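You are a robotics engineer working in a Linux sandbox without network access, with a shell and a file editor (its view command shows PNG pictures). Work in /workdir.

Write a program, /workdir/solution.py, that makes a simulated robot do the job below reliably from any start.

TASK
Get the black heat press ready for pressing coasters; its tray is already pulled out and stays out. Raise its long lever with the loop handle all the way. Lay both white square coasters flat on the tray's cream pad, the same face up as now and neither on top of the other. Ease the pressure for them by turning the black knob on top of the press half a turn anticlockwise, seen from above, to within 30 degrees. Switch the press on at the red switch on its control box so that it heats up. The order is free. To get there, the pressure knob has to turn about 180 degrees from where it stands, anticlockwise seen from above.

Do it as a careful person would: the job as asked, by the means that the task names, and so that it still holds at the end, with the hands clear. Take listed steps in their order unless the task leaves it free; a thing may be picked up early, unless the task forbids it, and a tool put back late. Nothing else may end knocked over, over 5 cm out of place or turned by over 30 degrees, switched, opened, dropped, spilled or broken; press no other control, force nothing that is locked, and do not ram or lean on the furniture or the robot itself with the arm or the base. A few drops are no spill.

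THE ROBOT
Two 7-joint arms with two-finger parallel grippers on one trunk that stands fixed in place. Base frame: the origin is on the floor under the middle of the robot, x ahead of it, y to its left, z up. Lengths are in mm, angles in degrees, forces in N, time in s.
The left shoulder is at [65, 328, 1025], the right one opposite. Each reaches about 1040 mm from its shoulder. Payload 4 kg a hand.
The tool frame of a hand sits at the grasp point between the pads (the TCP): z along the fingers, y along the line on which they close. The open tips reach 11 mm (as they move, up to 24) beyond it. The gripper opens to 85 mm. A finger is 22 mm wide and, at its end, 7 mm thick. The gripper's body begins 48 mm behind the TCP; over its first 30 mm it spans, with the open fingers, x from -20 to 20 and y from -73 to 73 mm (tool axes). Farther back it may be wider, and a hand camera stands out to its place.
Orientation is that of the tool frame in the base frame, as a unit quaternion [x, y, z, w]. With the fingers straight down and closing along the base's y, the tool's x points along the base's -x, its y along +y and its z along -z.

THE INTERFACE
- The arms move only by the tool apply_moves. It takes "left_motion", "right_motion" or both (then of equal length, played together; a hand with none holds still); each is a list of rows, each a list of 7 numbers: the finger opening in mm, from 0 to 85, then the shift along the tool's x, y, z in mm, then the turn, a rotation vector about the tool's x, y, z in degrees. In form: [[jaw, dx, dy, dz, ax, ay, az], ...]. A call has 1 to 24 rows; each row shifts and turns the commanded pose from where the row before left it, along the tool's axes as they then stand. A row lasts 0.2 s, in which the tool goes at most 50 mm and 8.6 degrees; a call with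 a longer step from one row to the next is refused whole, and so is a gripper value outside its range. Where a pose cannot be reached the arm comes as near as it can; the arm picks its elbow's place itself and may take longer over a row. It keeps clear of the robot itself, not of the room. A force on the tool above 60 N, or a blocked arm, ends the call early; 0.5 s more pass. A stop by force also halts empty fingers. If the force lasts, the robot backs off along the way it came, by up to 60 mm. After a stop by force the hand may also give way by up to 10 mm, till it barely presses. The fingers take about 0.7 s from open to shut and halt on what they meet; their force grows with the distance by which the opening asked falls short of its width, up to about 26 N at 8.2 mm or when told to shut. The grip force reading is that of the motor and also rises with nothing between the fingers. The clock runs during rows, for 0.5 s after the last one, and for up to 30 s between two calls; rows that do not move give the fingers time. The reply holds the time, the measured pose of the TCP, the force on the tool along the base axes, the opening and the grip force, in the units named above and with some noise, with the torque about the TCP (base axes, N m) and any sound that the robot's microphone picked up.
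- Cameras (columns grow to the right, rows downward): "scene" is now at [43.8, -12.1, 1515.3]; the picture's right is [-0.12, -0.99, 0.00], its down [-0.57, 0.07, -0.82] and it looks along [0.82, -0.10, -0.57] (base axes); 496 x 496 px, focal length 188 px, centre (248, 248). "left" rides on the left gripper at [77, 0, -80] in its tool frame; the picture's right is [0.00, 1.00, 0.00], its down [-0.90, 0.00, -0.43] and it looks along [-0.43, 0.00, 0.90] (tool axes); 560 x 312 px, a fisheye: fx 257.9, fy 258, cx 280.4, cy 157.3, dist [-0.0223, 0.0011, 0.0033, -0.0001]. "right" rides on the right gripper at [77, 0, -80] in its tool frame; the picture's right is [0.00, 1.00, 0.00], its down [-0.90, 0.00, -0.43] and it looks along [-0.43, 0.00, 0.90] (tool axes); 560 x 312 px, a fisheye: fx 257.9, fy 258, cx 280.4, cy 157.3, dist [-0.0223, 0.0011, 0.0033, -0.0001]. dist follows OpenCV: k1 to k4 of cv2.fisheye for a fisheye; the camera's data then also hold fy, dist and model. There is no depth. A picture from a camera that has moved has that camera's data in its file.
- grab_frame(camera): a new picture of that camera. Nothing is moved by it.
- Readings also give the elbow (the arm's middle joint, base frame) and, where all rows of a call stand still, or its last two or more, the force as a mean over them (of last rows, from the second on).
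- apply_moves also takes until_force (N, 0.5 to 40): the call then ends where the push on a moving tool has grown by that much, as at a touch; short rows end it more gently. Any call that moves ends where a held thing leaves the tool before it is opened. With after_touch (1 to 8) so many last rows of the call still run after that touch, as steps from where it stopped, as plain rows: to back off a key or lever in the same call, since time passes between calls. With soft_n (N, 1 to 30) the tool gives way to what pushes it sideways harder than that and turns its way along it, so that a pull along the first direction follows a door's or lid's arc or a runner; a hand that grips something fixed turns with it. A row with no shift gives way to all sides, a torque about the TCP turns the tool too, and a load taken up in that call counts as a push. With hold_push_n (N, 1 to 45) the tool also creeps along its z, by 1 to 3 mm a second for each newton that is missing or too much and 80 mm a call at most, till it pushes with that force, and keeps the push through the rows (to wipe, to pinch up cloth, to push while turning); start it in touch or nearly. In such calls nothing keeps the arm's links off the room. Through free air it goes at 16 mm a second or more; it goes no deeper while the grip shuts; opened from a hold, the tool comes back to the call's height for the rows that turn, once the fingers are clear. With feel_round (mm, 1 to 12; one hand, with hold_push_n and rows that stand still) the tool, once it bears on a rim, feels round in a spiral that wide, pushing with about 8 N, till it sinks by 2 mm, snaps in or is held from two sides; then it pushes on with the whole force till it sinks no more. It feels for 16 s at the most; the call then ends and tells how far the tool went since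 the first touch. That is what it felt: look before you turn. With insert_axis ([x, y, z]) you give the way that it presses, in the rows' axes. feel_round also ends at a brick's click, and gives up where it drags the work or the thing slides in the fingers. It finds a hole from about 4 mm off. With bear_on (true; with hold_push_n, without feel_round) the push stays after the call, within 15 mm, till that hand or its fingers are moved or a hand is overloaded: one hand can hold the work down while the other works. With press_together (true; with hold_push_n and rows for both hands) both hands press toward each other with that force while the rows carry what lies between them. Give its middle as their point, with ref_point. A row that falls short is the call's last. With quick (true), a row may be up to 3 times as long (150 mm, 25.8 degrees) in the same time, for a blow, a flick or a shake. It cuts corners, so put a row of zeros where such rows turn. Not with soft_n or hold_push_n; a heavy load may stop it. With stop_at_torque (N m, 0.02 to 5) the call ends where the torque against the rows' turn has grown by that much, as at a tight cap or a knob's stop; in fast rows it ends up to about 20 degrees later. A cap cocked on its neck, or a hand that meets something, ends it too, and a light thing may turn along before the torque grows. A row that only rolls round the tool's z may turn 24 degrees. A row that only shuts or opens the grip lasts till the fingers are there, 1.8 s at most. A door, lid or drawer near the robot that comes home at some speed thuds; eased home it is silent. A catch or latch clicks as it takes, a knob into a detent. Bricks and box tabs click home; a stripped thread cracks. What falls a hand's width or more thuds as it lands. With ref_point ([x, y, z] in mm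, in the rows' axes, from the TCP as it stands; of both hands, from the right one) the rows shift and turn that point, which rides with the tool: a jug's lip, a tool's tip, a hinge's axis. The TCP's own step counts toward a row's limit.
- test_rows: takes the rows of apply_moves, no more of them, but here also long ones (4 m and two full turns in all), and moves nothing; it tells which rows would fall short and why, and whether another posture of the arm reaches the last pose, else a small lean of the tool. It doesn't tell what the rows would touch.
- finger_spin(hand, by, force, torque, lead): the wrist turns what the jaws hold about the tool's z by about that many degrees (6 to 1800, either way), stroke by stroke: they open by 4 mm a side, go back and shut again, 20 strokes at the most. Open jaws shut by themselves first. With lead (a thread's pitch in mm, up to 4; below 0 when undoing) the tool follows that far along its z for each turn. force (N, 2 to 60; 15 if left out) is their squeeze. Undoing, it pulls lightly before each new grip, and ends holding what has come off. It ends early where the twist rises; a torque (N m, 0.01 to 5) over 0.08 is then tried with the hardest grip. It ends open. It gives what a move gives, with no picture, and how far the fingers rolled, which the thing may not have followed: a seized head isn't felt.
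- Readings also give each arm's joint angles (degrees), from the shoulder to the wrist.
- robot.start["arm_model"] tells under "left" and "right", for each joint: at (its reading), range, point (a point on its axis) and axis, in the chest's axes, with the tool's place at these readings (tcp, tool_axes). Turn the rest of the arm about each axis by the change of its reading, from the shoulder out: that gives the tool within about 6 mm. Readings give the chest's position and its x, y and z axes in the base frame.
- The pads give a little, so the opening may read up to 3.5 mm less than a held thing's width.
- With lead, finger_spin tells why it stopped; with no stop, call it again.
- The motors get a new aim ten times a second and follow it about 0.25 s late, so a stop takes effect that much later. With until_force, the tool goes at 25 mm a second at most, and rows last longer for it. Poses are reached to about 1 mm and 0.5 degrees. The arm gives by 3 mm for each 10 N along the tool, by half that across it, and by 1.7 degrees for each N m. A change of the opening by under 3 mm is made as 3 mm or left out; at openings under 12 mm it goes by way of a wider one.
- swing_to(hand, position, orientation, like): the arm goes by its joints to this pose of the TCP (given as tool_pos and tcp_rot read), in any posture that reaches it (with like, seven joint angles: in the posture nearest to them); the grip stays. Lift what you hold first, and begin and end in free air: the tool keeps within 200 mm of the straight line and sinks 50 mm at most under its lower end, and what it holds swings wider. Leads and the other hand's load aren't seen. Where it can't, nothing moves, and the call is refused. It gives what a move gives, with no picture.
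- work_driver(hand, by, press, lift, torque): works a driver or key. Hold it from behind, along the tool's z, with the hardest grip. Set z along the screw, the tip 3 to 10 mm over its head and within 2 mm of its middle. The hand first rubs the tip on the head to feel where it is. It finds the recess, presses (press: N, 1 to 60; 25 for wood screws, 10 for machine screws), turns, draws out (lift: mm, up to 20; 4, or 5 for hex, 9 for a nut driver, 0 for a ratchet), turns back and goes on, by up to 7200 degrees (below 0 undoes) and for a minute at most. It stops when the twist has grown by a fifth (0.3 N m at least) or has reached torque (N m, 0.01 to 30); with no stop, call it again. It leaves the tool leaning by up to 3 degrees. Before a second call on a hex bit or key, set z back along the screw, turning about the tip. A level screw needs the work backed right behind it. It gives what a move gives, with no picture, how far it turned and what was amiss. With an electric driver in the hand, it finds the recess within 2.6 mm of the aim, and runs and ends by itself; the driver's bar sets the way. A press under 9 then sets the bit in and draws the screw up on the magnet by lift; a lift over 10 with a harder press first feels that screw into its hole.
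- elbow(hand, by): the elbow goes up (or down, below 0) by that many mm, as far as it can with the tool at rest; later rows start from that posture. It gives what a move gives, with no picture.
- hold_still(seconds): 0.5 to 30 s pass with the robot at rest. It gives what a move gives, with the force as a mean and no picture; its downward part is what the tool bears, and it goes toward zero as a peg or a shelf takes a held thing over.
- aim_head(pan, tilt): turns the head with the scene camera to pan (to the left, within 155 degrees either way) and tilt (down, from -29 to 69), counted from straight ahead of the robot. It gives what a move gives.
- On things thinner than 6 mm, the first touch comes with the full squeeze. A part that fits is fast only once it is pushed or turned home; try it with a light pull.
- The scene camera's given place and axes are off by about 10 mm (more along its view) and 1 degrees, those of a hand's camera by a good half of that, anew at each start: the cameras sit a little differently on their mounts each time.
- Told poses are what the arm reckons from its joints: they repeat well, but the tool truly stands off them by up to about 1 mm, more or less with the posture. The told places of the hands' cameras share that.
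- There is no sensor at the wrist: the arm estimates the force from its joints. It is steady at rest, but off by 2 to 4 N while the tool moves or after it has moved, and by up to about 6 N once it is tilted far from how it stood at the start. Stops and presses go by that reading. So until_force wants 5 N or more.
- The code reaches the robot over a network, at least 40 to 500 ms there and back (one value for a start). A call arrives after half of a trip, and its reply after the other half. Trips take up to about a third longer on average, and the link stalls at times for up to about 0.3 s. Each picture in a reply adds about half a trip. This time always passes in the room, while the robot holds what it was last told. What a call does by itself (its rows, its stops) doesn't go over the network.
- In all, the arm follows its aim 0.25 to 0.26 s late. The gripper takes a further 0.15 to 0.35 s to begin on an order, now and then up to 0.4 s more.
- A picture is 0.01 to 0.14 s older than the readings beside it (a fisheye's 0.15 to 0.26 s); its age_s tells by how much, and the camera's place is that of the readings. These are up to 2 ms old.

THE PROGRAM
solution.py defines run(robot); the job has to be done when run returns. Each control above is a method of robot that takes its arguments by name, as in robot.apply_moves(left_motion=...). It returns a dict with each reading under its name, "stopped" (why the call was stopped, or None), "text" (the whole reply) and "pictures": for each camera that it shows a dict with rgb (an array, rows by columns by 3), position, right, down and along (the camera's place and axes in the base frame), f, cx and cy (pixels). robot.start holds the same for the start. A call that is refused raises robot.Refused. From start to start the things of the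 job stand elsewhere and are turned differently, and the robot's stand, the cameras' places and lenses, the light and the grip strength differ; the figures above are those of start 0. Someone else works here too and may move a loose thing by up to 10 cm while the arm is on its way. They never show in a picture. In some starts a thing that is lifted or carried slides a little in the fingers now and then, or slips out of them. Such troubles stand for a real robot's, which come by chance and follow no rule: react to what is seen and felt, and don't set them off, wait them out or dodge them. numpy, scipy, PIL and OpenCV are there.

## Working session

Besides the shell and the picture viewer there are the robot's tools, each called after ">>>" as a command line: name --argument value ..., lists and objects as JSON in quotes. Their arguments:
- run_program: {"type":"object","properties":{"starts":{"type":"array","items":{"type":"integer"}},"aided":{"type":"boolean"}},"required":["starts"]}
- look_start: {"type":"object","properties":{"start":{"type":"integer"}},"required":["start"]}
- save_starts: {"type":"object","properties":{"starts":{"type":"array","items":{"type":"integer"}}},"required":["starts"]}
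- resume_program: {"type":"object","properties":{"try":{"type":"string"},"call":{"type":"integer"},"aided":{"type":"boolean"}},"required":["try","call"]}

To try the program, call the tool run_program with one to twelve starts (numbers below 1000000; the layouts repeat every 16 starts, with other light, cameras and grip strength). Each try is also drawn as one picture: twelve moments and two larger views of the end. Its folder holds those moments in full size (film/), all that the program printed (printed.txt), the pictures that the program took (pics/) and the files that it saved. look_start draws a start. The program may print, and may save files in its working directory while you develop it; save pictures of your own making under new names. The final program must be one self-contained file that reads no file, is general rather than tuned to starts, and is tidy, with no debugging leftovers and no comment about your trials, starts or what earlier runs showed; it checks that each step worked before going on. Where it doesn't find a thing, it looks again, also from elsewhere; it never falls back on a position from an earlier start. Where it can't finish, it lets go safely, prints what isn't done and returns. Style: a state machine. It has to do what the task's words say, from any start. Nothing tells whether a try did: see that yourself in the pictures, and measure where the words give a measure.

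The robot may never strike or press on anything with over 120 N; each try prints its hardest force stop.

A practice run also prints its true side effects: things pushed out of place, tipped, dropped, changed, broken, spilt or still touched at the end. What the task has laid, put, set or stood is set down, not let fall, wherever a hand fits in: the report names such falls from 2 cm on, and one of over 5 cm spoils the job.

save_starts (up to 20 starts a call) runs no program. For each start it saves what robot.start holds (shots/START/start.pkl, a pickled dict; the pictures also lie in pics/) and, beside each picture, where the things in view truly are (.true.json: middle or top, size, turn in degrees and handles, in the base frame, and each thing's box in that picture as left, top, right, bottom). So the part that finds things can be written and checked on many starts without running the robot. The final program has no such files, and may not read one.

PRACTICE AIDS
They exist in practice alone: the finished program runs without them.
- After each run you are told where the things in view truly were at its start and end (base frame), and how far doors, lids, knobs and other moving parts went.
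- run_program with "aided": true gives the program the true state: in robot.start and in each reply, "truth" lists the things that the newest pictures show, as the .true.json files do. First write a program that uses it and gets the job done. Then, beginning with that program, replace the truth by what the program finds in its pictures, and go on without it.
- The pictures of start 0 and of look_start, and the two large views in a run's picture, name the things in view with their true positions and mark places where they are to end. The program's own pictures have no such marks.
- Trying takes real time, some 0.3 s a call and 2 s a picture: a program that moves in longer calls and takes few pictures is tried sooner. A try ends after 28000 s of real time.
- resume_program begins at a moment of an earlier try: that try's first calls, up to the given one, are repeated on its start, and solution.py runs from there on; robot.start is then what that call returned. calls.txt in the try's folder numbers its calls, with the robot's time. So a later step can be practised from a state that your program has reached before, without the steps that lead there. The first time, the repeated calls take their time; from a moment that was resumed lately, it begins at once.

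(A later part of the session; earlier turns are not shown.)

```bash
cd /workdir; cat -n dev/src/80_job.py | sed -n 250,460p; cat dev/ev.py dev/L.sh dev/sw.py dev/util.py dev/sheet.py
```

```text
   250	        for yaw, stand_off in ((-45, 70), (-30, 50), (-55, 100)):
   251	            hand.go(*self.knob_pose(KNOB_TOP, yaw, stand_off), jaw=OPEN)
   252	            top = self.read_knob()
   253	            if top is not None:
   254	                break
   255	        else:
   256	            raise Trouble("The knob's label is not in sight.")
   257	        hand.go(*self.knob_pose(top, KNOB_YAWS[0], 50))
   258	        for _ in range(14):
   259	            if abs(KNOB_GOAL - self.knob_turned) < 8:
   260	                break
   261	            self.knob_stroke(top)
   262	        hand.go(*self.knob_pose(top, heading(hand.axes[:, 2]), 70), step=20)
   263	        self.read_knob()
   264	        if abs(KNOB_GOAL - self.knob_turned) > 15:
   265	            raise Trouble(f"The knob has turned by {self.knob_turned:.0f} of {KNOB_GOAL:.0f} degrees.")
   266	        hand.go(*BEFORE_KNOB[:2])
   267	        return self.finish_task()
   268	
   269	    def knob_stroke(self, top):
   270	        """Grips the knob, turns it toward the goal as far as the hand has room, and lets go."""
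   271	        hand = self.hand
   272	        start = KNOB_YAWS[0] if self.knob_turned < KNOB_GOAL else np.mean(KNOB_YAWS)
   273	        hand.go(*self.knob_pose(top, start), step=15)
   274	        hand.grip(0)
   275	        if not 55 < hand.gap < 76 or self.read_knob() is None:
   276	            raise Trouble("The fingers are not on the knob.")
   277	        end = np.clip(start + 1.1 * (KNOB_GOAL - self.knob_turned), *KNOB_YAWS)
   278	        hand.follow([self.knob_pose(top, yaw) for yaw in np.linspace(start, end, 10)[1:]])
   279	        hand.grip(OPEN)
   280	        if self.read_knob() is None:
   281	            raise Trouble("The knob's label is not in sight.")
   282	
   283	    # ------------------------------------------------------------------------ the coasters
   284	
   285	    def check_pad(self):
   286	        """Looks at what lies on the pad, and decides what to move next and where to."""
   287	        hand = self.hand
   288	        hand.grip(OPEN)
   289	        hand.swing(*OVER_PAD)
   290	        lying = find_coasters_on_pad(hand.look())[:2]
   291	        if len(lying) == 2:
   292	            astray = [c for c in lying if not c.lies_within(*PAD_ROOM) or lying[0].overlaps(lying[1])]
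   293	            if not astray:
   294	                return self.finish_task()
   295	            self.coaster = astray[0]
   296	            other = next(c for c in lying if c is not self.coaster)
   297	            self.spot = max(PAD_SPOTS, key=lambda spot: np.linalg.norm(spot - other.middle))
   298	            return State.TIDY_PAD
   299	        free = [spot for spot in PAD_SPOTS if all(np.linalg.norm(spot - c.middle) > 120 for c in lying)]
   300	        if free:
   301	            self.spot = free[0]
   302	            return State.FIND_COASTER
   303	        self.coaster = lying[0]
   304	        self.spot = min(PAD_SPOTS, key=lambda spot: np.linalg.norm(spot - self.coaster.middle))
   305	        return State.TIDY_PAD
   306	
   307	    def tidy_pad(self):
   308	        self.drag(self.spot)
   309	        return State.CHECK_PAD
   310	
   311	    def pick_place(self, coaster):
   312	        """Where a coaster has to lie for picking: over the table's edge, but safely balanced."""
   313	        return np.array([self.table_edge + 13, np.clip(coaster.middle[1], 265, 290), coaster.middle[2]])
   314	
   315	    def find_coaster(self):
   316	        hand = self.hand
   317	        if hand.position[1] < PAD_WIDTH / 2:
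   318	            hand.go(*BESIDE_TRAY[:2])
   319	        for pose in OVER_TABLE:
   320	            hand.go(*pose, jaw=OPEN)
   321	            view = hand.look()
   322	            self.table_edge = self.table_edge or find_table_edge(view)
   323	            found = find_coasters(view, np.array([250, 220, TABLE + THICKNESS]), 105, 115)
   324	            if found and self.table_edge:
   325	                break
   326	        else:
   327	            raise Trouble("No coaster is in sight beside the press.")
   328	        self.coaster = min(found, key=lambda c: np.abs(c.middle - self.pick_place(c)) @ (1, 2.5, 0))
   329	        off = self.coaster.middle - self.pick_place(self.coaster)
   330	        return State.PICK_COASTER if abs(off[0]) < 4.5 and abs(off[1]) < 12 else State.SLIDE_COASTER
   331	
   332	    def look_again(self):
   333	        """The coaster as the hand camera sees it now; None if it is no longer near its place."""
   334	        found = find_coasters(self.hand.look(), self.coaster.middle, 24, 24, least_match=1.1)
   335	        return found[0] if found else None
   336	
   337	    def count_approach(self):
   338	        self.approaches += 1
   339	        if self.approaches % 12 == 0:
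   340	            raise Trouble("A coaster does not come to where it is wanted.")
   341	
   342	    def drag(self, goal, least_u=-np.inf):
   343	        """Draws the coaster toward a goal with the fingertips on its top; they stop at least_u."""
   344	        hand = self.hand
   345	        self.count_approach()
   346	        touch = Touch(self.coaster, goal)
   347	        if DEBUG: log('   touch',touch.spot,round(touch.room,1),round(heading(touch.axes[:,2])))
   348	        if touch.room < -3:
   349	            raise Trouble("A coaster lies where the hand does not fit.")
   350	        hand.go(touch.contact + touch.way_in[0], touch.axes, jaw=0)
   351	        hand.go(touch.contact + touch.way_in[1], touch.axes)
   352	        if hand.feel([(touch.contact + touch.way_in[2], touch.axes)], step=5, force=15):
   353	            raise Trouble("Something is in the hand's way to a coaster.")
   354	        if not hand.feel([(touch.contact - 14 * Z, touch.axes)], step=2, force=7):
   355	            raise Trouble("The fingertips met nothing.")
   356	        coaster = self.look_again()
   357	        if coaster and coaster.covers(touch.spot, margin=4):
   358	            shift = goal - coaster.middle
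   359	            shift[0] = max(shift[0], least_u - touch.spot[0])
   360	            press = dict(hold_push_n=7, insert_axis=(-Z @ touch.axes).tolist())
   361	            hand.play(hand.still(3), **press)
   362	            hand.play(hand.rows([(hand.position + shift, hand.axes)], step=4), **press)
   363	        end = hand.position
   364	        hand.follow([(end + touch.way_in[2], touch.axes)], step=5)
   365	        hand.follow([(end + offset, touch.axes) for offset in touch.way_in[1::-1]], step=25)
   366	
   367	    def slide_coaster(self):
   368	        self.drag(self.pick_place(self.coaster), least_u=self.table_edge + 10)
   369	        return State.FIND_COASTER
   370	
   371	    def pick_coaster(self):
   372	        hand = self.hand
   373	        self.count_approach()
   374	        pinch = Pinch(self.coaster, self.table_edge)
   375	        edge = pinch.far_edge
   376	        under, axes = pinch.pose(edge, 18, slope=4)
   377	        hand.go(under + 70 * Z - 10 * U, turn(V, 30) @ axes, jaw=45)
   378	        coaster = self.look_again()
   379	        if coaster is None or np.linalg.norm(coaster.middle - self.coaster.middle) > 7:
   380	            return State.FIND_COASTER
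   381	        hand.go(under - 40 * U + 20 * Z, turn(V, 12) @ axes)
   382	        hand.go(under - 40 * U, axes, step=20)
   383	        hand.go(under, axes, step=8)
   384	        hand.follow([pinch.pose(edge, 18, slope=14)], step=4)
   385	        hand.grip(0)
   386	        if not hand.holds_coaster:
   387	            raise Trouble("The fingers missed the coaster.")
   388	        self.pinch = pinch
   389	        hand.follow([pinch.pose(edge + 6 * Z, 20)], step=4)
   390	        return State.LAY_COASTER
   391	
   392	    def lay_coaster(self):
   393	        """Stands the coaster's far edge on the pad, then lets its near edge down on the lower finger."""
   394	        hand, pinch = self.hand, self.pinch
   395	        swivel, tilt, height = 35.0, 42.0, 16.0
   396	        forward = turn(Z, swivel) @ U
   397	        edge = self.spot + (pinch.half_span - 5) * forward - THICKNESS * Z
   398	        if hand.position[1] > PAD_WIDTH / 2:
   399	            lane = PAD_REAR + (13 if Task.LEVER in self.done else -10)
   400	            hand.follow([pinch.pose(pinch.far_edge * (1, 1, 0) + (8, 0, height), tilt),
   401	                         pinch.pose(np.array([lane, 230, height]), tilt),
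   402	                         pinch.pose(np.array([lane, 130, height]), tilt),
   403	                         pinch.pose(np.array([PAD_REAR - 30, 110, height]), tilt + 5, swivel=10)], step=25)
   404	        hand.go(*pinch.pose(edge + height * Z, tilt, swivel=swivel), step=25)
   405	        if not hand.holds_coaster:
   406	            raise Trouble("The coaster has slipped out of the fingers.")
   407	        hand.feel([pinch.pose(edge - 1 * Z, tilt, swivel=swivel)], step=1.5, force=6)
   408	        self.pinch = None
   409	        hand.grip(20)
   410	        hand.follow([pinch.pose(edge, tilt, slope, 20, swivel) for slope in (36, 33, 30)])
   411	        hand.grip(30)
   412	        hand.follow([pinch.pose(edge, tilt, slope, 30, swivel) for slope in (25, 21, 17)])
   413	        hand.follow([(hand.position - 40 * forward, hand.axes)], step=3)
   414	        u, v, z = hand.position
   415	        hand.follow([((u, v, z + 80), hand.axes), ((20, 50, 190), hand.axes)])
   416	        return State.CHECK_PAD
   417	
   418	    # ------------------------------------------------------------------------ the switch
   419	
   420	    def switch_on(self):
   421	        """Pushes the rocker's upper half, a little harder each time, till the display lights up."""
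   422	        hand = self.hand
   423	        hand.swing(*BEFORE_DISPLAY)
   424	        for force in (15, 28, 40):
   425	            if display_is_lit(hand.look()):
   426	                return self.finish_task()
   427	            self.push_rocker(force)
   428	            hand.go(*BEFORE_DISPLAY[:2], jaw=OPEN)
   429	        if not display_is_lit(hand.look()):
   430	            raise Trouble("The display stays dark.")
   431	        return self.finish_task()
   432	
   433	    def push_rocker(self, force):
   434	        hand = self.hand
   435	        position, axes = BEFORE_SWITCH
   436	        for aside in (0 * U, 25 * V - 20 * U, 20 * Z - 20 * U):
   437	            hand.go(position + aside, axes, jaw=OPEN)
   438	            rocker = find_switch(hand.look())
   439	            if rocker is not None:
   440	                break
   441	        else:
   442	            raise Trouble("The red switch is not in sight.")
   443	        contact = rocker + 9 * Z - V - tip_offset(axes, U) * (1, 0, 1) - axes[1, 2] * finger_reach(0) * V
   444	        hand.go(contact - 60 * U, axes, jaw=0)
   445	        hand.go(contact - 14 * U, axes, step=15)
   446	        hand.feel([(contact + 14 * U, axes)], step=2, force=force, then=[[0, 0, 0, -5, 0, 0, 0]] * 2)
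   447	        hand.go(contact - 70 * U, axes)
   448	
   449	
   450	def run(robot):
   451	    job, state = Job(robot), State.FIND_PRESS
   452	    while state is not State.DONE:
   453	        try:
   454	            state = getattr(job, state.name.lower())()
   455	        except (Trouble, robot.Refused) as trouble:
   456	            state = job.recover(trouble)
   457	    job.report()
# ev.py run... : compact view of what the program saw at the end
import sys,re
for r in sys.argv[1:]:
    L=open(f'/workdir/runs/{r}/log.txt').read().split('\n')
    F=[(max(abs(float(x)) for x in re.search(r' F \[(.*?)\]',l)[1].split()),l.split()[0],l.split()[1]) for l in L if ' F [' in l]
    print(r,'maxF',[(f,n,w[2:-2]) for f,n,w in sorted(F)[-3:]],'heard',[(l.split()[0],l.split('heard: ')[1]) for l in L if 'heard' in l],'reach',[l.split()[0] for l in L if 'out of reach' in l])
#!/bin/bash
# L.sh run from to
awk -v a=$2 -v b=$3 '{ if ($1 ~ /^[0-9]+$/) n=$1+0; if (n>=a && n<=b) print }' /workdir/runs/$1/log.txt | sed "s/apply //; s/{.camera.: .right.}//; s/\['//; s/'\]//; s/ t [0-9.]* / /; s/ T [0-9.]* / /; s/(right hand)//; s/, /,/g; s/  */ /g" | cut -c1-${4:-170}
from col import *
import re,sys,glob
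def qs(run):
    out=[]
    for l in open(f'/workdir/runs/{run}/log.txt'):
        m=re.search(r"^(\d+) \[(?:'(\w+))?.*?\] (\w+) .* q (\[.*?\])",l)
        if m: out.append((int(m[1]),m[2],m[3],np.array(eval(m[4]),float)))
    return out
def path(A,a,b,Oo,ex):
    best={}
    for k in np.linspace(0,1,25):
        for n,v in clear(A,a+(b-a)*k,85,ex,Oo).items():
            if v<best.get(n,(1e9,))[0]: best[n]=(round(v),round(k,2))
    return sorted(best.items(),key=lambda t:t[1])[:3]
if __name__=='__main__':
  for run in sys.argv[1:]:
    s=int(run.split('start')[1]); Oo=O2 if s%16 in(2,7,14) else O; A=Arm('right',Oo); L=qs(run); up=False
    for a,b in zip(L,L[1:]):
        if b[1]=='turn_knob': up=True
        if b[2]=='swing': print(s,b[0],b[1],b[3].astype(int).tolist(),[(n,*map(float,v)) for n,v in path(A,a[3],b[3],Oo,LEVER_UP if up else LEVER_DOWN)])
import pickle,json,numpy as np,cv2,glob,re
np.set_printoptions(precision=1,suppress=True,linewidth=170)
def pic(f):
    f=f[:-4] if f.endswith('.png') else f
    c=json.load(open(f+'.json')); c['rgb']=cv2.imread(f+'.png')[:,:,::-1].copy()
    for k in('position','right','down','along','dist'):
        if k in c: c[k]=np.array(c[k])
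    return c
def true_origin(s): return np.array([513.8,-243.0,812]) if s%16 in(2,7,14) else np.array([548.9,-278.45,812])
def pics(run,cam='right'): return [pic(f) for f in sorted(glob.glob(f'/workdir/runs/{run}/pics/*_{cam}.png'))]
RUNS=[16,17,19,20,21,22,23,24,25,26,27,28]
def views(s):
    import sol
    o,y,m=pickle.load(open(f'/workdir/dev/cal/cal{s}.pkl','rb'))
    return [sol.View(p,sol.Frame(o,y),m) for p in pics(f'015_start{s}')]
import sys,cv2,numpy as np,os
def sheet(files,out,cols=2,scale=1.0,rot=False):
    ims=[]
    for f in files:
        im=cv2.imread(f)
        if rot: im=im[::-1,::-1].copy()
        im=cv2.resize(im,None,fx=scale,fy=scale,interpolation=cv2.INTER_CUBIC)
        cv2.putText(im,os.path.basename(f)[:-4],(5,18),0,0.55,(0,255,0),1); ims.append(im)
    H=max(i.shape[0] for i in ims);W=max(i.shape[1] for i in ims)
    ims=[cv2.copyMakeBorder(i,0,H-i.shape[0],0,W-i.shape[1],cv2.BORDER_CONSTANT) for i in ims]
    while len(ims)%cols: ims.append(np.zeros_like(ims[0]))
    cv2.imwrite(out,np.vstack([np.hstack(ims[i:i+cols]) for i in range(0,len(ims),cols)]))
if __name__=='__main__':
    sheet(sys.argv[5:],sys.argv[1],int(sys.argv[2]),float(sys.argv[3]),sys.argv[4]=='r')
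```

```bash
cd /workdir/dev; python3 ev.py 021_start100 021_start103 021_start106; python3 sw.py 021_start100 021_start103; ./L.sh 021_start103 0 400 150 | grep -v "cand\|edge" | head -330 | awk 'NR%1==0' | cut -c1-150 | sed -n 1,140p
```

```text
021_start100 maxF [(8.5, '95', 'drag:963'), (11.5, '28', 'ease_lever_home:825'), (15.7, '94', 'drag:962')] heard [('27', 'thud'), ('161', 'click')] reach []
021_start103 maxF [(8.6, '128', 'drag:962'), (8.9, '94', 'pick_coaster:986'), (9.4, '28', 'ease_lever_home:825')] heard [('160', 'click')] reach []
021_start106 maxF [(7.9, '128', 'drag:962'), (8.1, '94', 'drag:962'), (8.8, '28', 'ease_lever_home:825')] heard [('161', 'click')] reach []
100 15 raise_lever [-20, 81, -100, 128, 166, 64, -3] [('rolls:hand', 71.0, 1.0), ('lev:hand', 72.0, 0.71), ('platen:hand', 86.0, 0.58)]
100 34 turn_knob [-36, 37, -84, 85, 88, 43, -50] [('lev:hand', 76.0, 0.54), ('shaft:hand', 124.0, 0.67), ('arm:hand', 153.0, 0.71)]
100 72 check_pad [-31, 35, -77, 73, 33, 87, 96] [('lev:hand', 101.0, 0.29), ('box2:hand', 133.0, 0.33), ('shaft:hand', 154.0, 0.0)]
100 118 check_pad [-31, 35, -77, 73, 33, 87, 96] [('box2:hand', 110.0, 0.58), ('plug:hand', 120.0, 0.5), ('cord:hand', 147.0, 0.46)]
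100 153 check_pad [-31, 36, -78, 73, 34, 87, 95] [('box2:hand', 108.0, 0.62), ('plug:hand', 111.0, 0.5), ('cord:hand', 141.0, 0.46)]
100 155 switch_on [-49, 48, -82, 120, 126, 45, -26] [('plug:hand', 130.0, 0.67), ('box2:hand', 132.0, 0.71), ('box:hand', 148.0, 0.96)]
100 166 raise_lever [-45, 38, -79, 96, 56, -13, -9] [('lev:hand', 79.0, 0.79), ('rolls:hand', 111.0, 0.04), ('shaft:hand', 128.0, 0.67)]
100 170 check_pad [-31, 36, -78, 73, 34, 87, 95] [('lev:hand', 93.0, 0.08), ('shaft:hand', 149.0, 0.12), ('arm:hand', 165.0, 0.29)]
103 15 raise_lever [-13, 78, -99, 130, 166, 73, -6] [('lev:hand', 72.0, 0.71), ('rolls:hand', 76.0, 1.0), ('platen:hand', 93.0, 0.58)]
103 34 turn_knob [-34, 33, -84, 89, 89, 45, -56] [('lev:hand', 76.0, 0.38), ('shaft:hand', 126.0, 0.71), ('arm:hand', 152.0, 0.75)]
103 72 check_pad [-31, 35, -84, 77, 36, 87, 88] [('lev:hand', 106.0, 0.0), ('box2:hand', 133.0, 0.42), ('shaft:hand', 153.0, 0.0)]
103 106 check_pad [-30, 35, -83, 77, 35, 87, 88] [('box2:hand', 105.0, 0.58), ('plug:hand', 128.0, 0.5), ('tray:hand', 147.0, 0.0)]
103 152 check_pad [-31, 34, -83, 77, 35, 86, 88] [('box2:hand', 109.0, 0.58), ('plug:hand', 129.0, 0.54), ('tray:hand', 149.0, 0.0)]
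103 154 switch_on [-46, 46, -84, 125, 126, 50, -32] [('box2:hand', 127.0, 0.71), ('plug:hand', 130.0, 0.62), ('box:hand', 146.0, 1.0)]
103 165 raise_lever [-41, 56, -105, 101, 130, 23, -65] [('lev:hand', 75.0, 0.67), ('rolls:hand', 112.0, 0.0), ('shaft:hand', 125.0, 0.5)]
103 169 check_pad [-31, 35, -84, 78, 35, 86, 88] [('lev:hand', 90.0, 0.08), ('box2:hand', 125.0, 0.58), ('shaft:hand', 143.0, 0.12)]
1 pictures_of_room:740 PIC 
 find_pad -> Frame(origin=array([ 512.2,-242.3, 818.5]),yaw=44.87202531560429)
2 measure_press:756 swing 0 [ 30.2 45. 299.7] yp 0 80 F [ 0.7 -0.4 0.1] g 85.2 q [-30,34,-83,76,34,88,89]
3 measure_press:757 PIC 
 measure_pad -> (Frame(origin=array([ 512.9,-243.1, 808.4]),yaw=np.float64(44.993527394279965)),array([-0. , 0. ,-0. , 0.2,-0.3,-0.1]))
4 measure_press:762 12 [-21. 0.7 130.4] yp 89 90 F [ 0.6 -0.5 0.4] g 85.2 q [-34,58,-91,95,58,88,154]
5 measure_press:763 PIC 
6 measure_press:762 11 [-19.9 -16.1 110.8] yp -23 90 F [ 0.6 -0.8 1. ] g 85.2 q [-32,48,-73,95,48,74,85]
7 measure_press:763 PIC 
8 measure_press:762 13 [-59.5 -29.7 220. ] yp -3 85 F [ 0.6 -0.5 0.5] g 85.2 q [-40,27,-62,90,22,73,21]
9 measure_press:763 PIC 
10 measure_press:762 5 [-45.2 0.6 95. ] yp 0 60 F [ 0. -2. 2.2] g 85.2 q [-60,42,-76,124,52,27,-1]
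11 measure_press:763 PIC 
12 measure_press:762 5 [ 50.7 0.3 190.3] yp 0 45 F [ 0.5 -2.6 0.7] g 85.2 q [-58,42,-83,117,48,20,-2]
13 measure_press:763 PIC 
 measure_pad -> (Frame(origin=array([ 513.7,-243.3, 810. ]),yaw=np.float64(44.65746345663574)),array([-4.3,-1.7,-1.9,-0.2, 0.3, 0.3]))
14 raise_lever:802 12 [129.6 200.1 220.3] yp -5 60 F [ 0.2 -1.6 0.5] g 85.2 q [-17,38,-88,104,61,56,41]
15 raise_lever:803 swing 0 [227.6 205.5 306.3] yp 0 0 F [ 0.5 -3. 0.7] g 85.2 q [-13,78,-99,130,166,73,-6]
16 sight_lever:785 2 [226.7 204.8 307.8] yp 0 0 F [ 0.1 -2.9 0.6] g 85.2 q [-13,78,-99,130,166,73,-6]
17 sight_lever:786 PIC 
 lever_angle -> 0.625
18 raise_lever:806 2 [261.8 204.5 309.4] yp 0 0 F [ 0.9 -3.5 0. ] g 55.2 q [-10,79,-98,123,166,70,-6]
19 raise_lever:807 6 [321.9 204.9 308.7] yp 0 0 F [-0.8 -3.8 1.2] g 55.2 q [-7,80,-96,112,167,62,-4]
20 raise_lever:808 1 [321.8 204.8 308.7] yp 0 0 F [-0.7 -3.8 1.1] g 28.3 q [-7,80,-96,112,167,62,-4]
21 raise_lever:810 24 [321.6 90.9 476.2] yp 0 0 F [ 0.8 1. -4.8] g 28.9 q [-12,80,-126,94,136,55,-21]
22 raise_lever:810 5 [321.3 58.6 489.6] yp 0 0 F [ 2.6 1.4 -2.4] g 28.9 q [-13,81,-129,90,132,53,-23]
23 ease_lever_home:825 8 [321.3 54.1 491. ] yp 0 0 F [ 0.7 1.3 -0.4] g 28.9 q [-13,81,-129,89,132,53,-24]
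24 ease_lever_home:825 8 [321.6 47.7 491.9] yp 0 0 F [0.5 2.3 0.6] g 28.9 q [-13,81,-130,88,130,53,-24]
25 ease_lever_home:825 8 [321.5 41.8 493.2] yp 0 0 F [0.6 1.8 0.7] g 28.9 q [-13,81,-131,88,130,52,-23]
26 ease_lever_home:825 8 [321.2 35.2 494.4] yp 0 0 F [0.8 1.7 1.2] g 28.9 q [-13,81,-131,87,129,52,-24]
27 ease_lever_home:825 8 [321.5 30.9 494.9] yp 0 0 F [ 0.4 3.4 -0.5] g 29.2 q [-13,82,-132,86,128,52,-24]
28 ease_lever_home:825 8 [321.7 30.5 494.6] yp 1 0 F [-2.4 9.4 -5.1] g 30.0 q [-13,82,-132,86,127,52,-24]
29 raise_lever:813 1 [320.5 32.3 499.8] yp 1 0 F [ 0.4 -3.7 -0.1] g 55.6 q [-13,82,-132,86,127,52,-24]
30 raise_lever:814 5 [228.9 22.5 483.8] yp -1 1 F [-0. -3.9 0.9] g 55.6 q [-23,83,-136,101,125,59,-29]
31 raise_lever:814 2 [226.5 35.3 491. ] yp 0 0 F [ 0.4 -3.5 0.8] g 55.6 q [-23,82,-136,102,126,59,-30]
32 sight_lever:785 2 [227.7 34.1 491.3] yp 0 0 F [ 0.4 -3.1 1. ] g 85.2 q [-23,82,-136,102,125,59,-29]
33 sight_lever:786 PIC 
 lever_angle -> 75.25
34 turn_knob:850 swing 0 [189.8 -90.1 430. ] yp -35 25 F [-0.4 -2.5 0.8] g 85.2 q [-34,33,-84,89,89,45,-56]
35 turn_knob:852 6 [ 329.1 -172.9 386.7] yp -45 22 F [-0.3 -1.6 0.6] g 85.2 q [-6,50,-65,62,105,52,-70]
36 read_knob:840 PIC 
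 find_knob -> (array([ 376. ,-218.5, 346. ]),-90.69661791322372)
37 turn_knob:858 3 [ 349.7 -179.5 371.6] yp -56 22 F [-0.3 -2.8 1.2] g 85.2 q [6,54,-59,50,107,62,-74]
38 knob_stroke:874 5 [ 375.8 -218.9 337.8] yp -56 22 F [-0.3 -3.1 -0.1] g 85.2 q [8,60,-57,40,107,57,-70]
39 knob_stroke:875 1 [ 375.8 -218.6 338.2] yp -56 22 F [-3.6 -1.5 0. ] g 70.5 q [8,60,-57,40,107,57,-70]
40 read_knob:840 PIC 
 find_knob -> (array([ 375.5,-218.5, 346. ]),-90.25413421278799)
41 knob_stroke:879 10 [ 376.1 -217.9 338.3] yp -15 23 F [-1.5 -3.2 3.6] g 70.5 q [-15,69,-90,46,79,37,-5]
42 knob_stroke:880 1 [ 377. -219.1 337.1] yp -15 22 F [-1. -4.1 1.3] g 84.8 q [-15,69,-89,46,79,36,-5]
43 read_knob:840 PIC 
 find_knob -> (array([ 376. ,-218.5, 346. ]),-49.31371548874045)
44 knob_stroke:874 7 [ 376. -218.3 338.4] yp -56 22 F [-0.7 -3.3 -0.5] g 84.8 q [10,58,-46,41,99,54,-71]
45 knob_stroke:875 1 [ 375.6 -218.6 338. ] yp -56 22 F [-2.7 -3.9 -0.3] g 65.7 q [10,58,-46,40,99,54,-71]
46 read_knob:840 PIC 
 find_knob -> (array([ 376.,-219., 346.]),-50.24971359418761)
47 knob_stroke:879 10 [ 375.8 -217.7 338.2] yp -15 22 F [-1.5 -4.3 0.5] g 65.3 q [-15,66,-83,47,72,33,-4]
48 knob_stroke:880 1 [ 377.2 -217.8 338.5] yp -15 22 F [-0.4 -2.8 0.4] g 84.8 q [-15,67,-83,46,71,34,-3]
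49 read_knob:840 PIC 
 find_knob -> (array([ 376. ,-218.5, 346. ]),-8.714148868854137)
50 knob_stroke:874 7 [ 375.3 -218.8 338.2] yp -56 22 F [-0.3 -2.8 0.9] g 84.8 q [14,54,-28,42,84,47,-72]
51 knob_stroke:875 1 [ 375.4 -218.7 337.7] yp -56 22 F [-0.3 -2.6 0.7] g 67.2 q [14,54,-28,42,84,47,-72]
52 read_knob:840 PIC 
 find_knob -> (array([ 375.5,-219. , 346. ]),-8.854484647857937)
53 knob_stroke:879 10 [ 375.6 -217.9 338.3] yp -15 22 F [-2.6 -0.5 0.7] g 67.2 q [-15,66,-81,47,71,33,-5]
54 knob_stroke:880 1 [ 376.3 -218.8 338.4] yp -15 22 F [ 0.7 -2.9 0.2] g 85.2 q [-15,66,-82,47,70,33,-4]
55 read_knob:840 PIC 
 find_knob -> (array([ 376.,-218., 346.]),32.765824629142934)
56 knob_stroke:874 7 [ 375.6 -218. 338.1] yp -56 22 F [-0.3 -4.2 0.8] g 85.2 q [15,54,-26,42,82,46,-71]
57 knob_stroke:875 1 [ 375.4 -218.3 337.3] yp -56 22 F [-0.5 -4.6 0.9] g 70.9 q [15,54,-26,42,82,46,-71]
58 read_knob:840 PIC 
 find_knob -> (array([ 375.5,-219. , 346. ]),32.82154679549367)
59 knob_stroke:879 10 [ 375.5 -217.9 337.7] yp -15 23 F [-2.7 -1.5 0.3] g 70.9 q [-15,65,-80,46,69,34,-3]
60 knob_stroke:880 1 [ 376.1 -218.6 338.7] yp -15 22 F [ 0. -3.8 0.9] g 85.2 q [-15,66,-80,46,69,32,-4]
61 read_knob:840 PIC 
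 find_knob -> (array([ 376.,-218., 346.]),72.99341110600106)
62 knob_stroke:874 7 [ 376.5 -218.6 337.6] yp -56 22 F [-0.3 -1.8 0.9] g 85.2 q [17,53,-19,42,76,43,-71]
63 knob_stroke:875 1 [ 376.1 -218.8 337.7] yp -56 22 F [-0.1 -2. 1.3] g 66.4 q [17,53,-19,42,76,43,-71]
64 read_knob:840 PIC 
 find_knob -> (array([ 375.5,-219. , 346. ]),73.2218742131566)
65 knob_stroke:879 10 [ 376.3 -218.6 337.7] yp -39 22 F [-2.1 -4. 1.6] g 66.0 q [5,49,-27,53,73,24,-58]
66 knob_stroke:880 1 [ 376.4 -218.4 337.9] yp -39 22 F [ 0.2 -3.6 1.4] g 84.8 q [5,49,-28,53,72,24,-57]
67 read_knob:840 PIC 
 find_knob -> (array([ 376. ,-218.5, 346. ]),91.965651373038)
68 turn_knob:863 6 [ 324.8 -177.8 385.6] yp -38 22 F [-0.4 -3.3 -0.5] g 84.8 q [2,38,-28,65,72,25,-62]
69 read_knob:840 PIC 
 find_knob -> (array([ 376. ,-218.5, 346. ]),91.14453550750316)
70 turn_knob:867 6 [190.4 -89.3 429.8] yp -35 25 F [ 0.6 -2.4 -0.6] g 84.8 q [-16,16,-42,90,59,22,-44]
71 check_pad:889 1 [190.7 -89.8 429.7] yp -35 25 F [ 0.4 -2.5 -0.3] g 84.8 q [-16,16,-42,90,59,22,-44]
72 check_pad:890 swing 0 [ 29.8 44.4 299.7] yp 0 80 F [ 1.1 -1.1 0.7] g 84.8 q [-31,35,-84,77,36,87,88]
73 check_pad:891 PIC 
 tint [0.01]
74 find_coaster:919 7 [130. 200.8 220.7] yp -5 60 F [ 0.1 -2.3 0.8] g 84.8 q [-13,26,-72,103,45,45,52]
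75 find_coaster:921 5 [166.2 244.8 84.6] yp 20 90 F [ 0.5 -1.5 0.7] g 84.8 q [16,53,-57,76,44,74,56]
76 find_coaster:922 PIC 
 touch [223. 280.5 -87. ] 17.9 -15
77 drag:951 5 [135.6 290.3 62.2] yp -15 62 F [-1.3 -2.3 -0.1] g 0.0 q [33,32,-31,114,72,30,1]
78 drag:952 3 [186. 290.2 10.7] yp -15 62 F [ 0.6 -2.3 0.7] g 0.0 q [36,42,-26,107,78,28,-2]
79 drag:953 14 [218.1 282.6 -49.6] yp -14 62 F [ 0. -2.8 -0.1] g 0.0 q [39,50,-21,102,88,24,-10]
80 drag:955 14 [218. 281.8 -62.1] yp -15 62 F [ 0.3 -1.7 0.1] g 0.0 q [40,52,-19,103,93,24,-16] stopped in row 10 : the force on the tool changed by a
81 look_again:935 PIC 
82 drag:962 3 [218.6 281.7 -62.3] yp -15 61 F [-1.8 -1.4 7.8] g 0.0 q [40,52,-19,103,94,24,-17]
83 drag:963 14 [167.4 282.5 -62.1] yp -15 61 F [ 0.5 -1.9 7.2] g 0.0 q [38,49,-22,113,108,27,-33]
84 drag:965 4 [166.2 282.7 -54.6] yp -15 62 F [ 0.1 -1.5 0.2] g 0.0 q [39,48,-21,112,104,25,-29]
85 drag:966 7 [ 85.7 291. 62.3] yp -15 62 F [ 0.4 -1.9 -0.5] g 0.0 q [36,27,-28,123,76,26,-8]
86 find_coaster:921 5 [165. 245.2 83.7] yp 137 90 F [-0.3 -1.3 0.2] g 84.8 q [19,50,-49,76,37,71,60]
87 find_coaster:922 PIC 
88 pick_coaster:978 7 [117.4 295.7 -13.1] yp -28 44 F [-0.2 -2.1 0.7] g 44.9 q [49,50,-29,127,116,61,-47]
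89 look_again:935 PIC 
90 pick_coaster:982 4 [ 87.6 296.7 -63.6] yp -23 28 F [ 0. -3.3 0.8] g 44.9 q [58,73,-24,135,132,96,-82]
91 pick_coaster:983 3 [ 88.4 296.6 -84.2] yp -21 17 F [-0.1 -3.3 0.7] g 44.9 q [67,85,-15,130,131,108,-99]
92 pick_coaster:984 6 [127.3 296. -83.7] yp -21 17 F [-1.3 -3.2 1. ] g 44.9 q [67,81,-10,126,133,99,-96]
93 pick_coaster:985 6 [130.2 295.9 -68. ] yp -21 17 F [-0.6 -3.3 0.5] g 44.9 q [67,78,-10,127,133,98,-95]
94 pick_coaster:986 1 [131.7 296.1 -63.1] yp -20 15 F [-2. -4.7 8.9] g 5.2 q [67,79,-10,127,134,100,-96]
95 pick_coaster:990 4 [133.1 296.7 -55.1] yp -21 19 F [-0.3 -3.1 4.1] g 5.2 q [66,74,-11,129,134,94,-92]
96 lay_coaster:1001 18 [ 94.3 115.2 83.4] yp -18 44 F [ 0. -1.3 0.9] g 4.8 q [17,26,-16,136,162,28,-52]
97 lay_coaster:1005 10 [ 12.3 -69. 79.1] yp 9 39 F [-0.1 -2.1 0.9] g 4.8 q [-61,57,-63,114,176,-14,6]
98 lay_coaster:1008 12 [ 11.6 -68.9 66.6] yp 9 38 F [ 0.3 -2.5 2.4] g 4.8 q [-58,55,-57,115,151,-13,31] stopped in row 12 : the force on the tool chan
99 lay_coaster:1010 1 [ 12. -68.5 66.1] yp 9 39 F [-0.1 -2.6 0.5] g 20.0 q [-58,55,-57,115,151,-13,31]
100 lay_coaster:1011 4 [ 6.7 -72.1 52.5] yp 9 39 F [-0.8 -3.2 1.4] g 20.0 q [-58,57,-56,115,152,-13,32]
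101 lay_coaster:1012 1 [ 6.8 -72.1 52.5] yp 9 39 F [-0.7 -3.3 1.4] g 30.0 q [-58,57,-56,115,152,-13,32]
102 lay_coaster:1013 4 [ 3.2 -75. 35.7] yp 9 39 F [ 0.2 -2.8 1.8] g 30.0 q [-58,59,-55,115,152,-12,34]
103 lay_coaster:1014 15 [-29.5 -97.7 36.1] yp 9 39 F [ 0.3 -2. 0.8] g 30.0 q [-62,58,-53,113,153,-18,36]
104 lay_coaster:1016 9 [ 19.8 50.9 189.4] yp 9 39 F [-0.7 -2.4 0. ] g 30.0 q [-64,31,-72,126,136,-16,23]
105 check_pad:889 1 [ 19.8 50.5 189.4] yp 9 39 F [-0.6 -2.5 0. ] g 85.2 q [-64,31,-72,126,136,-17,24]
106 check_pad:890 swing 0 [ 30.1 44.9 299.8] yp 1 80 F [-1.1 -1.1 0.9] g 85.2 q [-30,35,-83,77,35,87,88]
107 check_pad:891 PIC 
 tint [0.15,0.0]
108 find_coaster:919 7 [129.9 200.6 219.8] yp -5 60 F [-0.5 -2.2 0. ] g 85.2 q [-13,26,-71,104,45,44,53]
109 find_coaster:921 5 [165.2 244.7 84.5] yp 110 90 F [-0.1 -1.7 1.1] g 85.2 q [16,52,-56,76,43,74,56]
110 find_coaster:922 PIC 
 touch [258. 183.6 -87. ] 9.8 -25
111 drag:951 8 [157.5 210.8 51.4] yp -25 48 F [-0.3 -1.7 0.8] g 0.0 q [28,38,-32,122,114,41,-53]
112 drag:952 3 [206.7 210.6 -0.2] yp -25 48 F [-1. -2. 0.3] g 0.0 q [30,48,-30,114,118,43,-54]
113 drag:953 14 [249.6 191.7 -52.1] yp -25 48 F [-0.1 -2.8 1.3] g 0.0 q [29,57,-28,106,123,41,-53]
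114 drag:955 13 [250.3 191.3 -63.1] yp -25 48 F [-0.3 -2.3 1.9] g 0.0 q [29,59,-28,105,125,43,-55] stopped in row 10 : the force on the tool changed b
115 look_again:935 PIC 
116 drag:962 3 [250.6 191.1 -63.2] yp -25 47 F [-1.4 -3. 7. ] g 0.0 q [29,59,-28,106,125,43,-55]
117 drag:963 24 [189.3 260.9 -63.3] yp -25 47 F [ 1.2 -4.7 6. ] g 0.0 q [36,59,-32,116,124,55,-65]
118 drag:963 10 [162.4 292.8 -63.5] yp -25 47 F [ 1.9 -4. 6.5] g 0.0 q [40,59,-34,119,122,60,-69]
119 drag:965 4 [160.5 292.8 -55.6] yp -25 49 F [ 0.5 -2.9 -0.2] g 0.0 q [39,57,-34,119,120,58,-67]
```

```bash
cd /workdir/runs; ls 021_start100 021_start100/film; cat 021_start100/printed.txt; head -5 021_start100/calls.txt; for r in 019_start10* 019_start11* 021*; do echo $r $(grep -m4 "cand.*True" $r/log.txt | sed 's/ *cand//; s/True//' | tr '\n' ';'); done; ls ../shots | head -80 | tr '\n' ' '
```

```text
021_start100:
calls.txt
film
film.png
log.txt
pics
printed.txt
solution.py

021_start100/film:
00_0s.png
01_20s.png
02_44s.png
03_64s.png
04_79s.png
05_105s.png
06_130s.png
07_165s.png
08_197s.png
09_235s.png
10_296s.png
11_347s.png
The press is ready.
1 0.2 s grab_frame
2 7.7 s swing_to
3 7.9 s grab_frame
4 11.2 s apply_moves
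5 11.3 s grab_frame
019_start100 [-78.5 99.5] 0.0 1.73 ; [163. -97.] 0.0 1.67 ; [217. 174.5] 0.0 3.07 ; [265. 285.5] 1.5 2.65 ;
019_start101 [163. -97.] 0.0 1.68 ; [-77. 99.5] 0.0 1.66 ; [202. 296.] 4.5 3.27 ; [218.5 176. ] 1.5 3.06 ;
019_start102 [161.5 -95.5] 0.0 1.7 ; [-78.5 99.5] 0.0 1.64 ; [256. 291.5] 13.5 3.3 ; [218.5 174.5] 0.0 3.16 ;
019_start103 [-78.5 99.5] 0.0 1.68 ; [163. -97.] 0.0 1.6 ; [223. 281.] 0.0 3.37 ; [281.5 165.5] -1.5 2.26 ;
019_start104 [163. -97.] 0.0 1.68 ; [-78.5 99.5] 0.0 1.66 ; [221.5 299. ] 4.5 3.37 ; [218.5 176. ] 1.5 3.19 ;
019_start105 [-78.5 99.5] 0.0 1.73 ; [163. -95.5] 0.0 1.6 ; [239.5 293. ] -9.0 3.39 ; [217. 176.] 1.5 3.06 ;
019_start106 [-78.5 99.5] 0.0 1.65 ; [161.5 -95.5] 0.0 1.64 ; [251.5 296. ] -6.0 3.36 ; [218.5 174.5] 0.0 3.02 ;
019_start107 [-78.5 99.5] 0.0 1.68 ; [161.5 -97. ] 0.0 1.68 ; [221.5 281. ] 0.0 3.31 ; [266.5 173. ] 0.0 2.53 ;
019_start108 [-78.5 99.5] 0.0 1.8 ; [161.5 -97. ] 0.0 1.69 ; [253. 291.5] 6.0 3.31 ; [289. 170.] -6.0 2.41 ;
019_start109 [-78.5 99.5] 0.0 1.71 ; [161.5 -97. ] 0.0 1.7 ; [206.5 294.5] 12.0 3.28 ; [217. 174.5] 0.0 3.07 ;
019_start110 [161.5 -97. ] 0.0 1.66 ; [-78.5 99.5] 0.0 1.62 ; [218.5 176. ] 0.0 3.02 ; [266.5 288.5] 6.0 2.57 ;
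019_start111 [-78.5 99.5] 0.0 1.71 ; [163. -97.] 0.0 1.65 ; [221.5 281. ] 0.0 3.41 ; [203.5 165.5] -1.5 3.22 ;
021_start100 [-78.5 99.5] 0.0 1.73 ; [217. 174.] 0.0 3.08 ; [265. 285.] 1.5 2.57 ; [265. 283.5] 1.5 1.76 ;
021_start103 [-78.5 99.5] 0.0 1.61 ; [223. 280.5] 0.0 3.39 ; [281.5 165. ] -1.5 2.23 ; [223. 279.] 1.5 2.14 ;
021_start106 [-78.5 99.5] 0.0 1.73 ; [251.5 295.5] -6.0 3.39 ; [217. 175.5] 1.5 3.0 ; [251.5 294. ] -6.0 1.81 ;
0 1 10 11 12 13 14 15 16 17 18 19 2 20 21 22 23 24 25 26 27 28 29 3 30 31 32 33 34 35 36 37 38 39 4 40 41 42 43 44 45 46 47 48 49 5 50 51 52 53 54 55 6 7 8 9 
```

```bash
cd /workdir/dev; ./L.sh 019_start100 72 212 130 | grep -v "False\|knob\|switch" | awk '/cand|PIC|touch|NOT|TROUBLE|stopped/ || /slide|drag|find_co/' | cut -c1-130 | head -90
```

```text
74 check_pad:829 PIC 
 cand [-78.5 99.5] 0.0 1.73 True
 cand [163. -97.] 0.0 1.67 True
75 find_coaster:857 7 [129.7 200.1 221.7] yp -5 60 F [-0.2 -0.1 -0.2] g 85.2 q [-19,27,-70,102,41,42,63]
76 find_coaster:859 5 [165.8 245.1 84.3] yp 20 90 F [-0.7 0.4 0. ] g 85.2 q [12,52,-54,76,42,73,62]
77 find_coaster:860 PIC 
 cand [217. 174.5] 0.0 3.07 True
 cand [265. 285.5] 1.5 2.65 True
78 drag:886 5 [229.7 287.9 8.9] yp -15 62 F [ 1. 1.1 -1. ] g 0.0 q [32,44,-22,100,68,24,14]
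79 drag:887 5 [249.9 285.9 -50.2] yp -15 62 F [-0.2 1.1 1.3] g 0.0 q [37,51,-15,97,76,19,5]
80 drag:888 13 [249.5 286.2 -62.7] yp -15 62 F [0.8 0.9 1.2] g 0.0 q [39,52,-13,97,79,17,1] stopped in row 10 : the force on the t
81 still_there:873 PIC 
 cand [266.5 284. ] 1.5 2.34 True
82 drag:892 3 [249.9 286.4 -62.8] yp -15 62 F [-1. 1.1 6. ] g 0.0 q [39,52,-12,97,80,17,0]
83 drag:893 22 [166.4 288. -62.7] yp -15 62 F [3.5 1.1 5.1] g 0.0 q [36,48,-16,114,116,21,-38]
84 drag:894 5 [164.2 287.4 -52.1] yp -15 62 F [-0.1 0.6 -0.8] g 0.0 q [38,46,-14,114,111,18,-33]
85 drag:895 3 [164.4 286.9 8.3] yp -15 62 F [0.5 1.3 0.4] g 0.0 q [37,38,-15,113,80,17,-3]
86 find_coaster:859 5 [165.3 245.6 84.7] yp 144 90 F [-0.9 0.1 -0.9] g 85.2 q [16,48,-44,75,33,70,68]
87 find_coaster:860 PIC 
 cand [182.5 290. ] 19.5 3.27 True
 cand [217. 174.5] 0.0 3.06 True
88 drag:886 5 [161.8 290.6 8.1] yp -15 62 F [-0.2 0.6 0.7] g 0.0 q [50,36,3,114,64,8,10]
89 drag:887 5 [181.4 291.7 -50.1] yp -15 62 F [0.3 0.4 1.6] g 0.0 q [62,47,21,112,63,-6,5]
90 drag:888 13 [182. 291.4 -61.8] yp -16 62 F [1.1 1.1 0.9] g 0.0 q [65,49,25,112,60,-9,6] stopped in row 10 : the force on the to
91 still_there:873 PIC 
 cand [184. 288.5] 19.5 1.91 True
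92 drag:892 3 [182.2 291.2 -61.9] yp -15 61 F [0.5 0.5 6.1] g 0.0 q [66,49,26,112,58,-10,6]
93 drag:893 4 [171.2 292.3 -61.8] yp -15 61 F [3.1 0.9 6.4] g 0.0 q [68,50,30,114,56,-13,8]
94 drag:894 5 [169.5 291.9 -50.1] yp -15 62 F [0.1 0.2 0.1] g 0.0 q [64,46,24,114,61,-8,7]
95 drag:895 3 [169. 291.9 9.1] yp -16 62 F [1.3 0.2 0.3] g 0.0 q [50,37,2,112,61,9,13]
96 find_coaster:859 5 [164.9 244.8 84.2] yp 65 90 F [-0.2 -0.4 -1.5] g 85.2 q [18,46,-39,76,29,68,70]
97 find_coaster:860 PIC 
 cand [170.5 291.5] 21.0 3.3 True
 cand [217. 174.5] 0.0 3.09 True
100 still_there:873 PIC 
 cand [178. 285.5] 21.0 2.03 True
NOT THERE
102 find_coaster:859 7 [164.9 244.5 85.3] yp 96 90 F [-0.4 0.8 -1.2] g 85.2 q [18,46,-39,76,28,68,71]
103 find_coaster:860 PIC 
 cand [170.5 291.5] 21.0 3.29 True
 cand [217. 174.5] 0.0 3.05 True
106 still_there:873 PIC 
 cand [178. 285.5] 21.0 1.99 True
NOT THERE
108 find_coaster:859 7 [165.5 245.4 84.9] yp 174 90 F [-0.5 0.1 -1.1] g 85.2 q [18,46,-38,76,29,68,71]
109 find_coaster:860 PIC 
 cand [170.5 291.5] 21.0 3.32 True
 cand [217. 174.5] 0.0 3.09 True
112 still_there:873 PIC 
 cand [187. 285.5] 21.0 1.7 True
NOT THERE
114 find_coaster:859 7 [165.5 245.7 84.9] yp -160 90 F [-0.6 0.6 -1.8] g 85.2 q [19,46,-38,76,29,68,71]
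115 find_coaster:860 PIC 
 cand [170.5 291.5] 21.0 3.24 True
 cand [217. 174.5] 1.5 3.13 True
118 still_there:873 PIC 
 cand [178. 285.5] 21.0 2.02 True
NOT THERE
120 find_coaster:859 7 [165.4 244.5 85. ] yp 47 90 F [-1.4 0.3 -1.6] g 85.2 q [19,46,-37,76,28,67,72]
121 find_coaster:860 PIC 
 cand [170.5 291.5] 21.0 3.29 True
 cand [217. 174.5] 0.0 3.09 True
124 still_there:873 PIC 
 cand [178. 285.5] 21.0 1.97 True
NOT THERE
126 find_coaster:859 7 [164.7 244.6 84.9] yp 0 90 F [ 0.3 0. -1. ] g 85.2 q [19,45,-36,76,27,67,72]
127 find_coaster:860 PIC 
 cand [170.5 291.5] 21.0 3.22 True
 cand [217. 174.5] 0.0 3.12 True
130 still_there:873 PIC 
 cand [178. 284.] 21.0 1.9 True
NOT THERE
132 find_coaster:859 7 [164.8 244.7 84.8] yp 110 90 F [ 0.1 -0.5 -1.7] g 85.2 q [20,45,-35,76,26,67,72]
133 find_coaster:860 PIC 
 cand [170.5 291.5] 21.0 3.24 True
 cand [217. 174.5] 0.0 3.07 True
136 still_there:873 PIC 
 cand [178. 284.] 21.0 1.97 True
NOT THERE
138 find_coaster:859 7 [165.1 244.6 84.3] yp 92 90 F [-1.3 -0.6 -0.3] g 85.2 q [20,45,-34,76,25,66,74]
139 find_coaster:860 PIC 
 cand [172. 291.5] 21.0 3.17 True
 cand [217. 174.5] 0.0 3.1 True
142 still_there:873 PIC 
 cand [178. 284.] 21.0 1.86 True
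NOT THERE
144 find_coaster:859 7 [165.4 245. 84.7] yp 155 90 F [-1.4 0.3 -1.2] g 85.2 q [20,45,-35,76,26,67,73]
145 find_coaster:860 PIC 
 cand [170.5 291.5] 21.0 3.25 True
 cand [217. 174.5] 0.0 3.09 True
```

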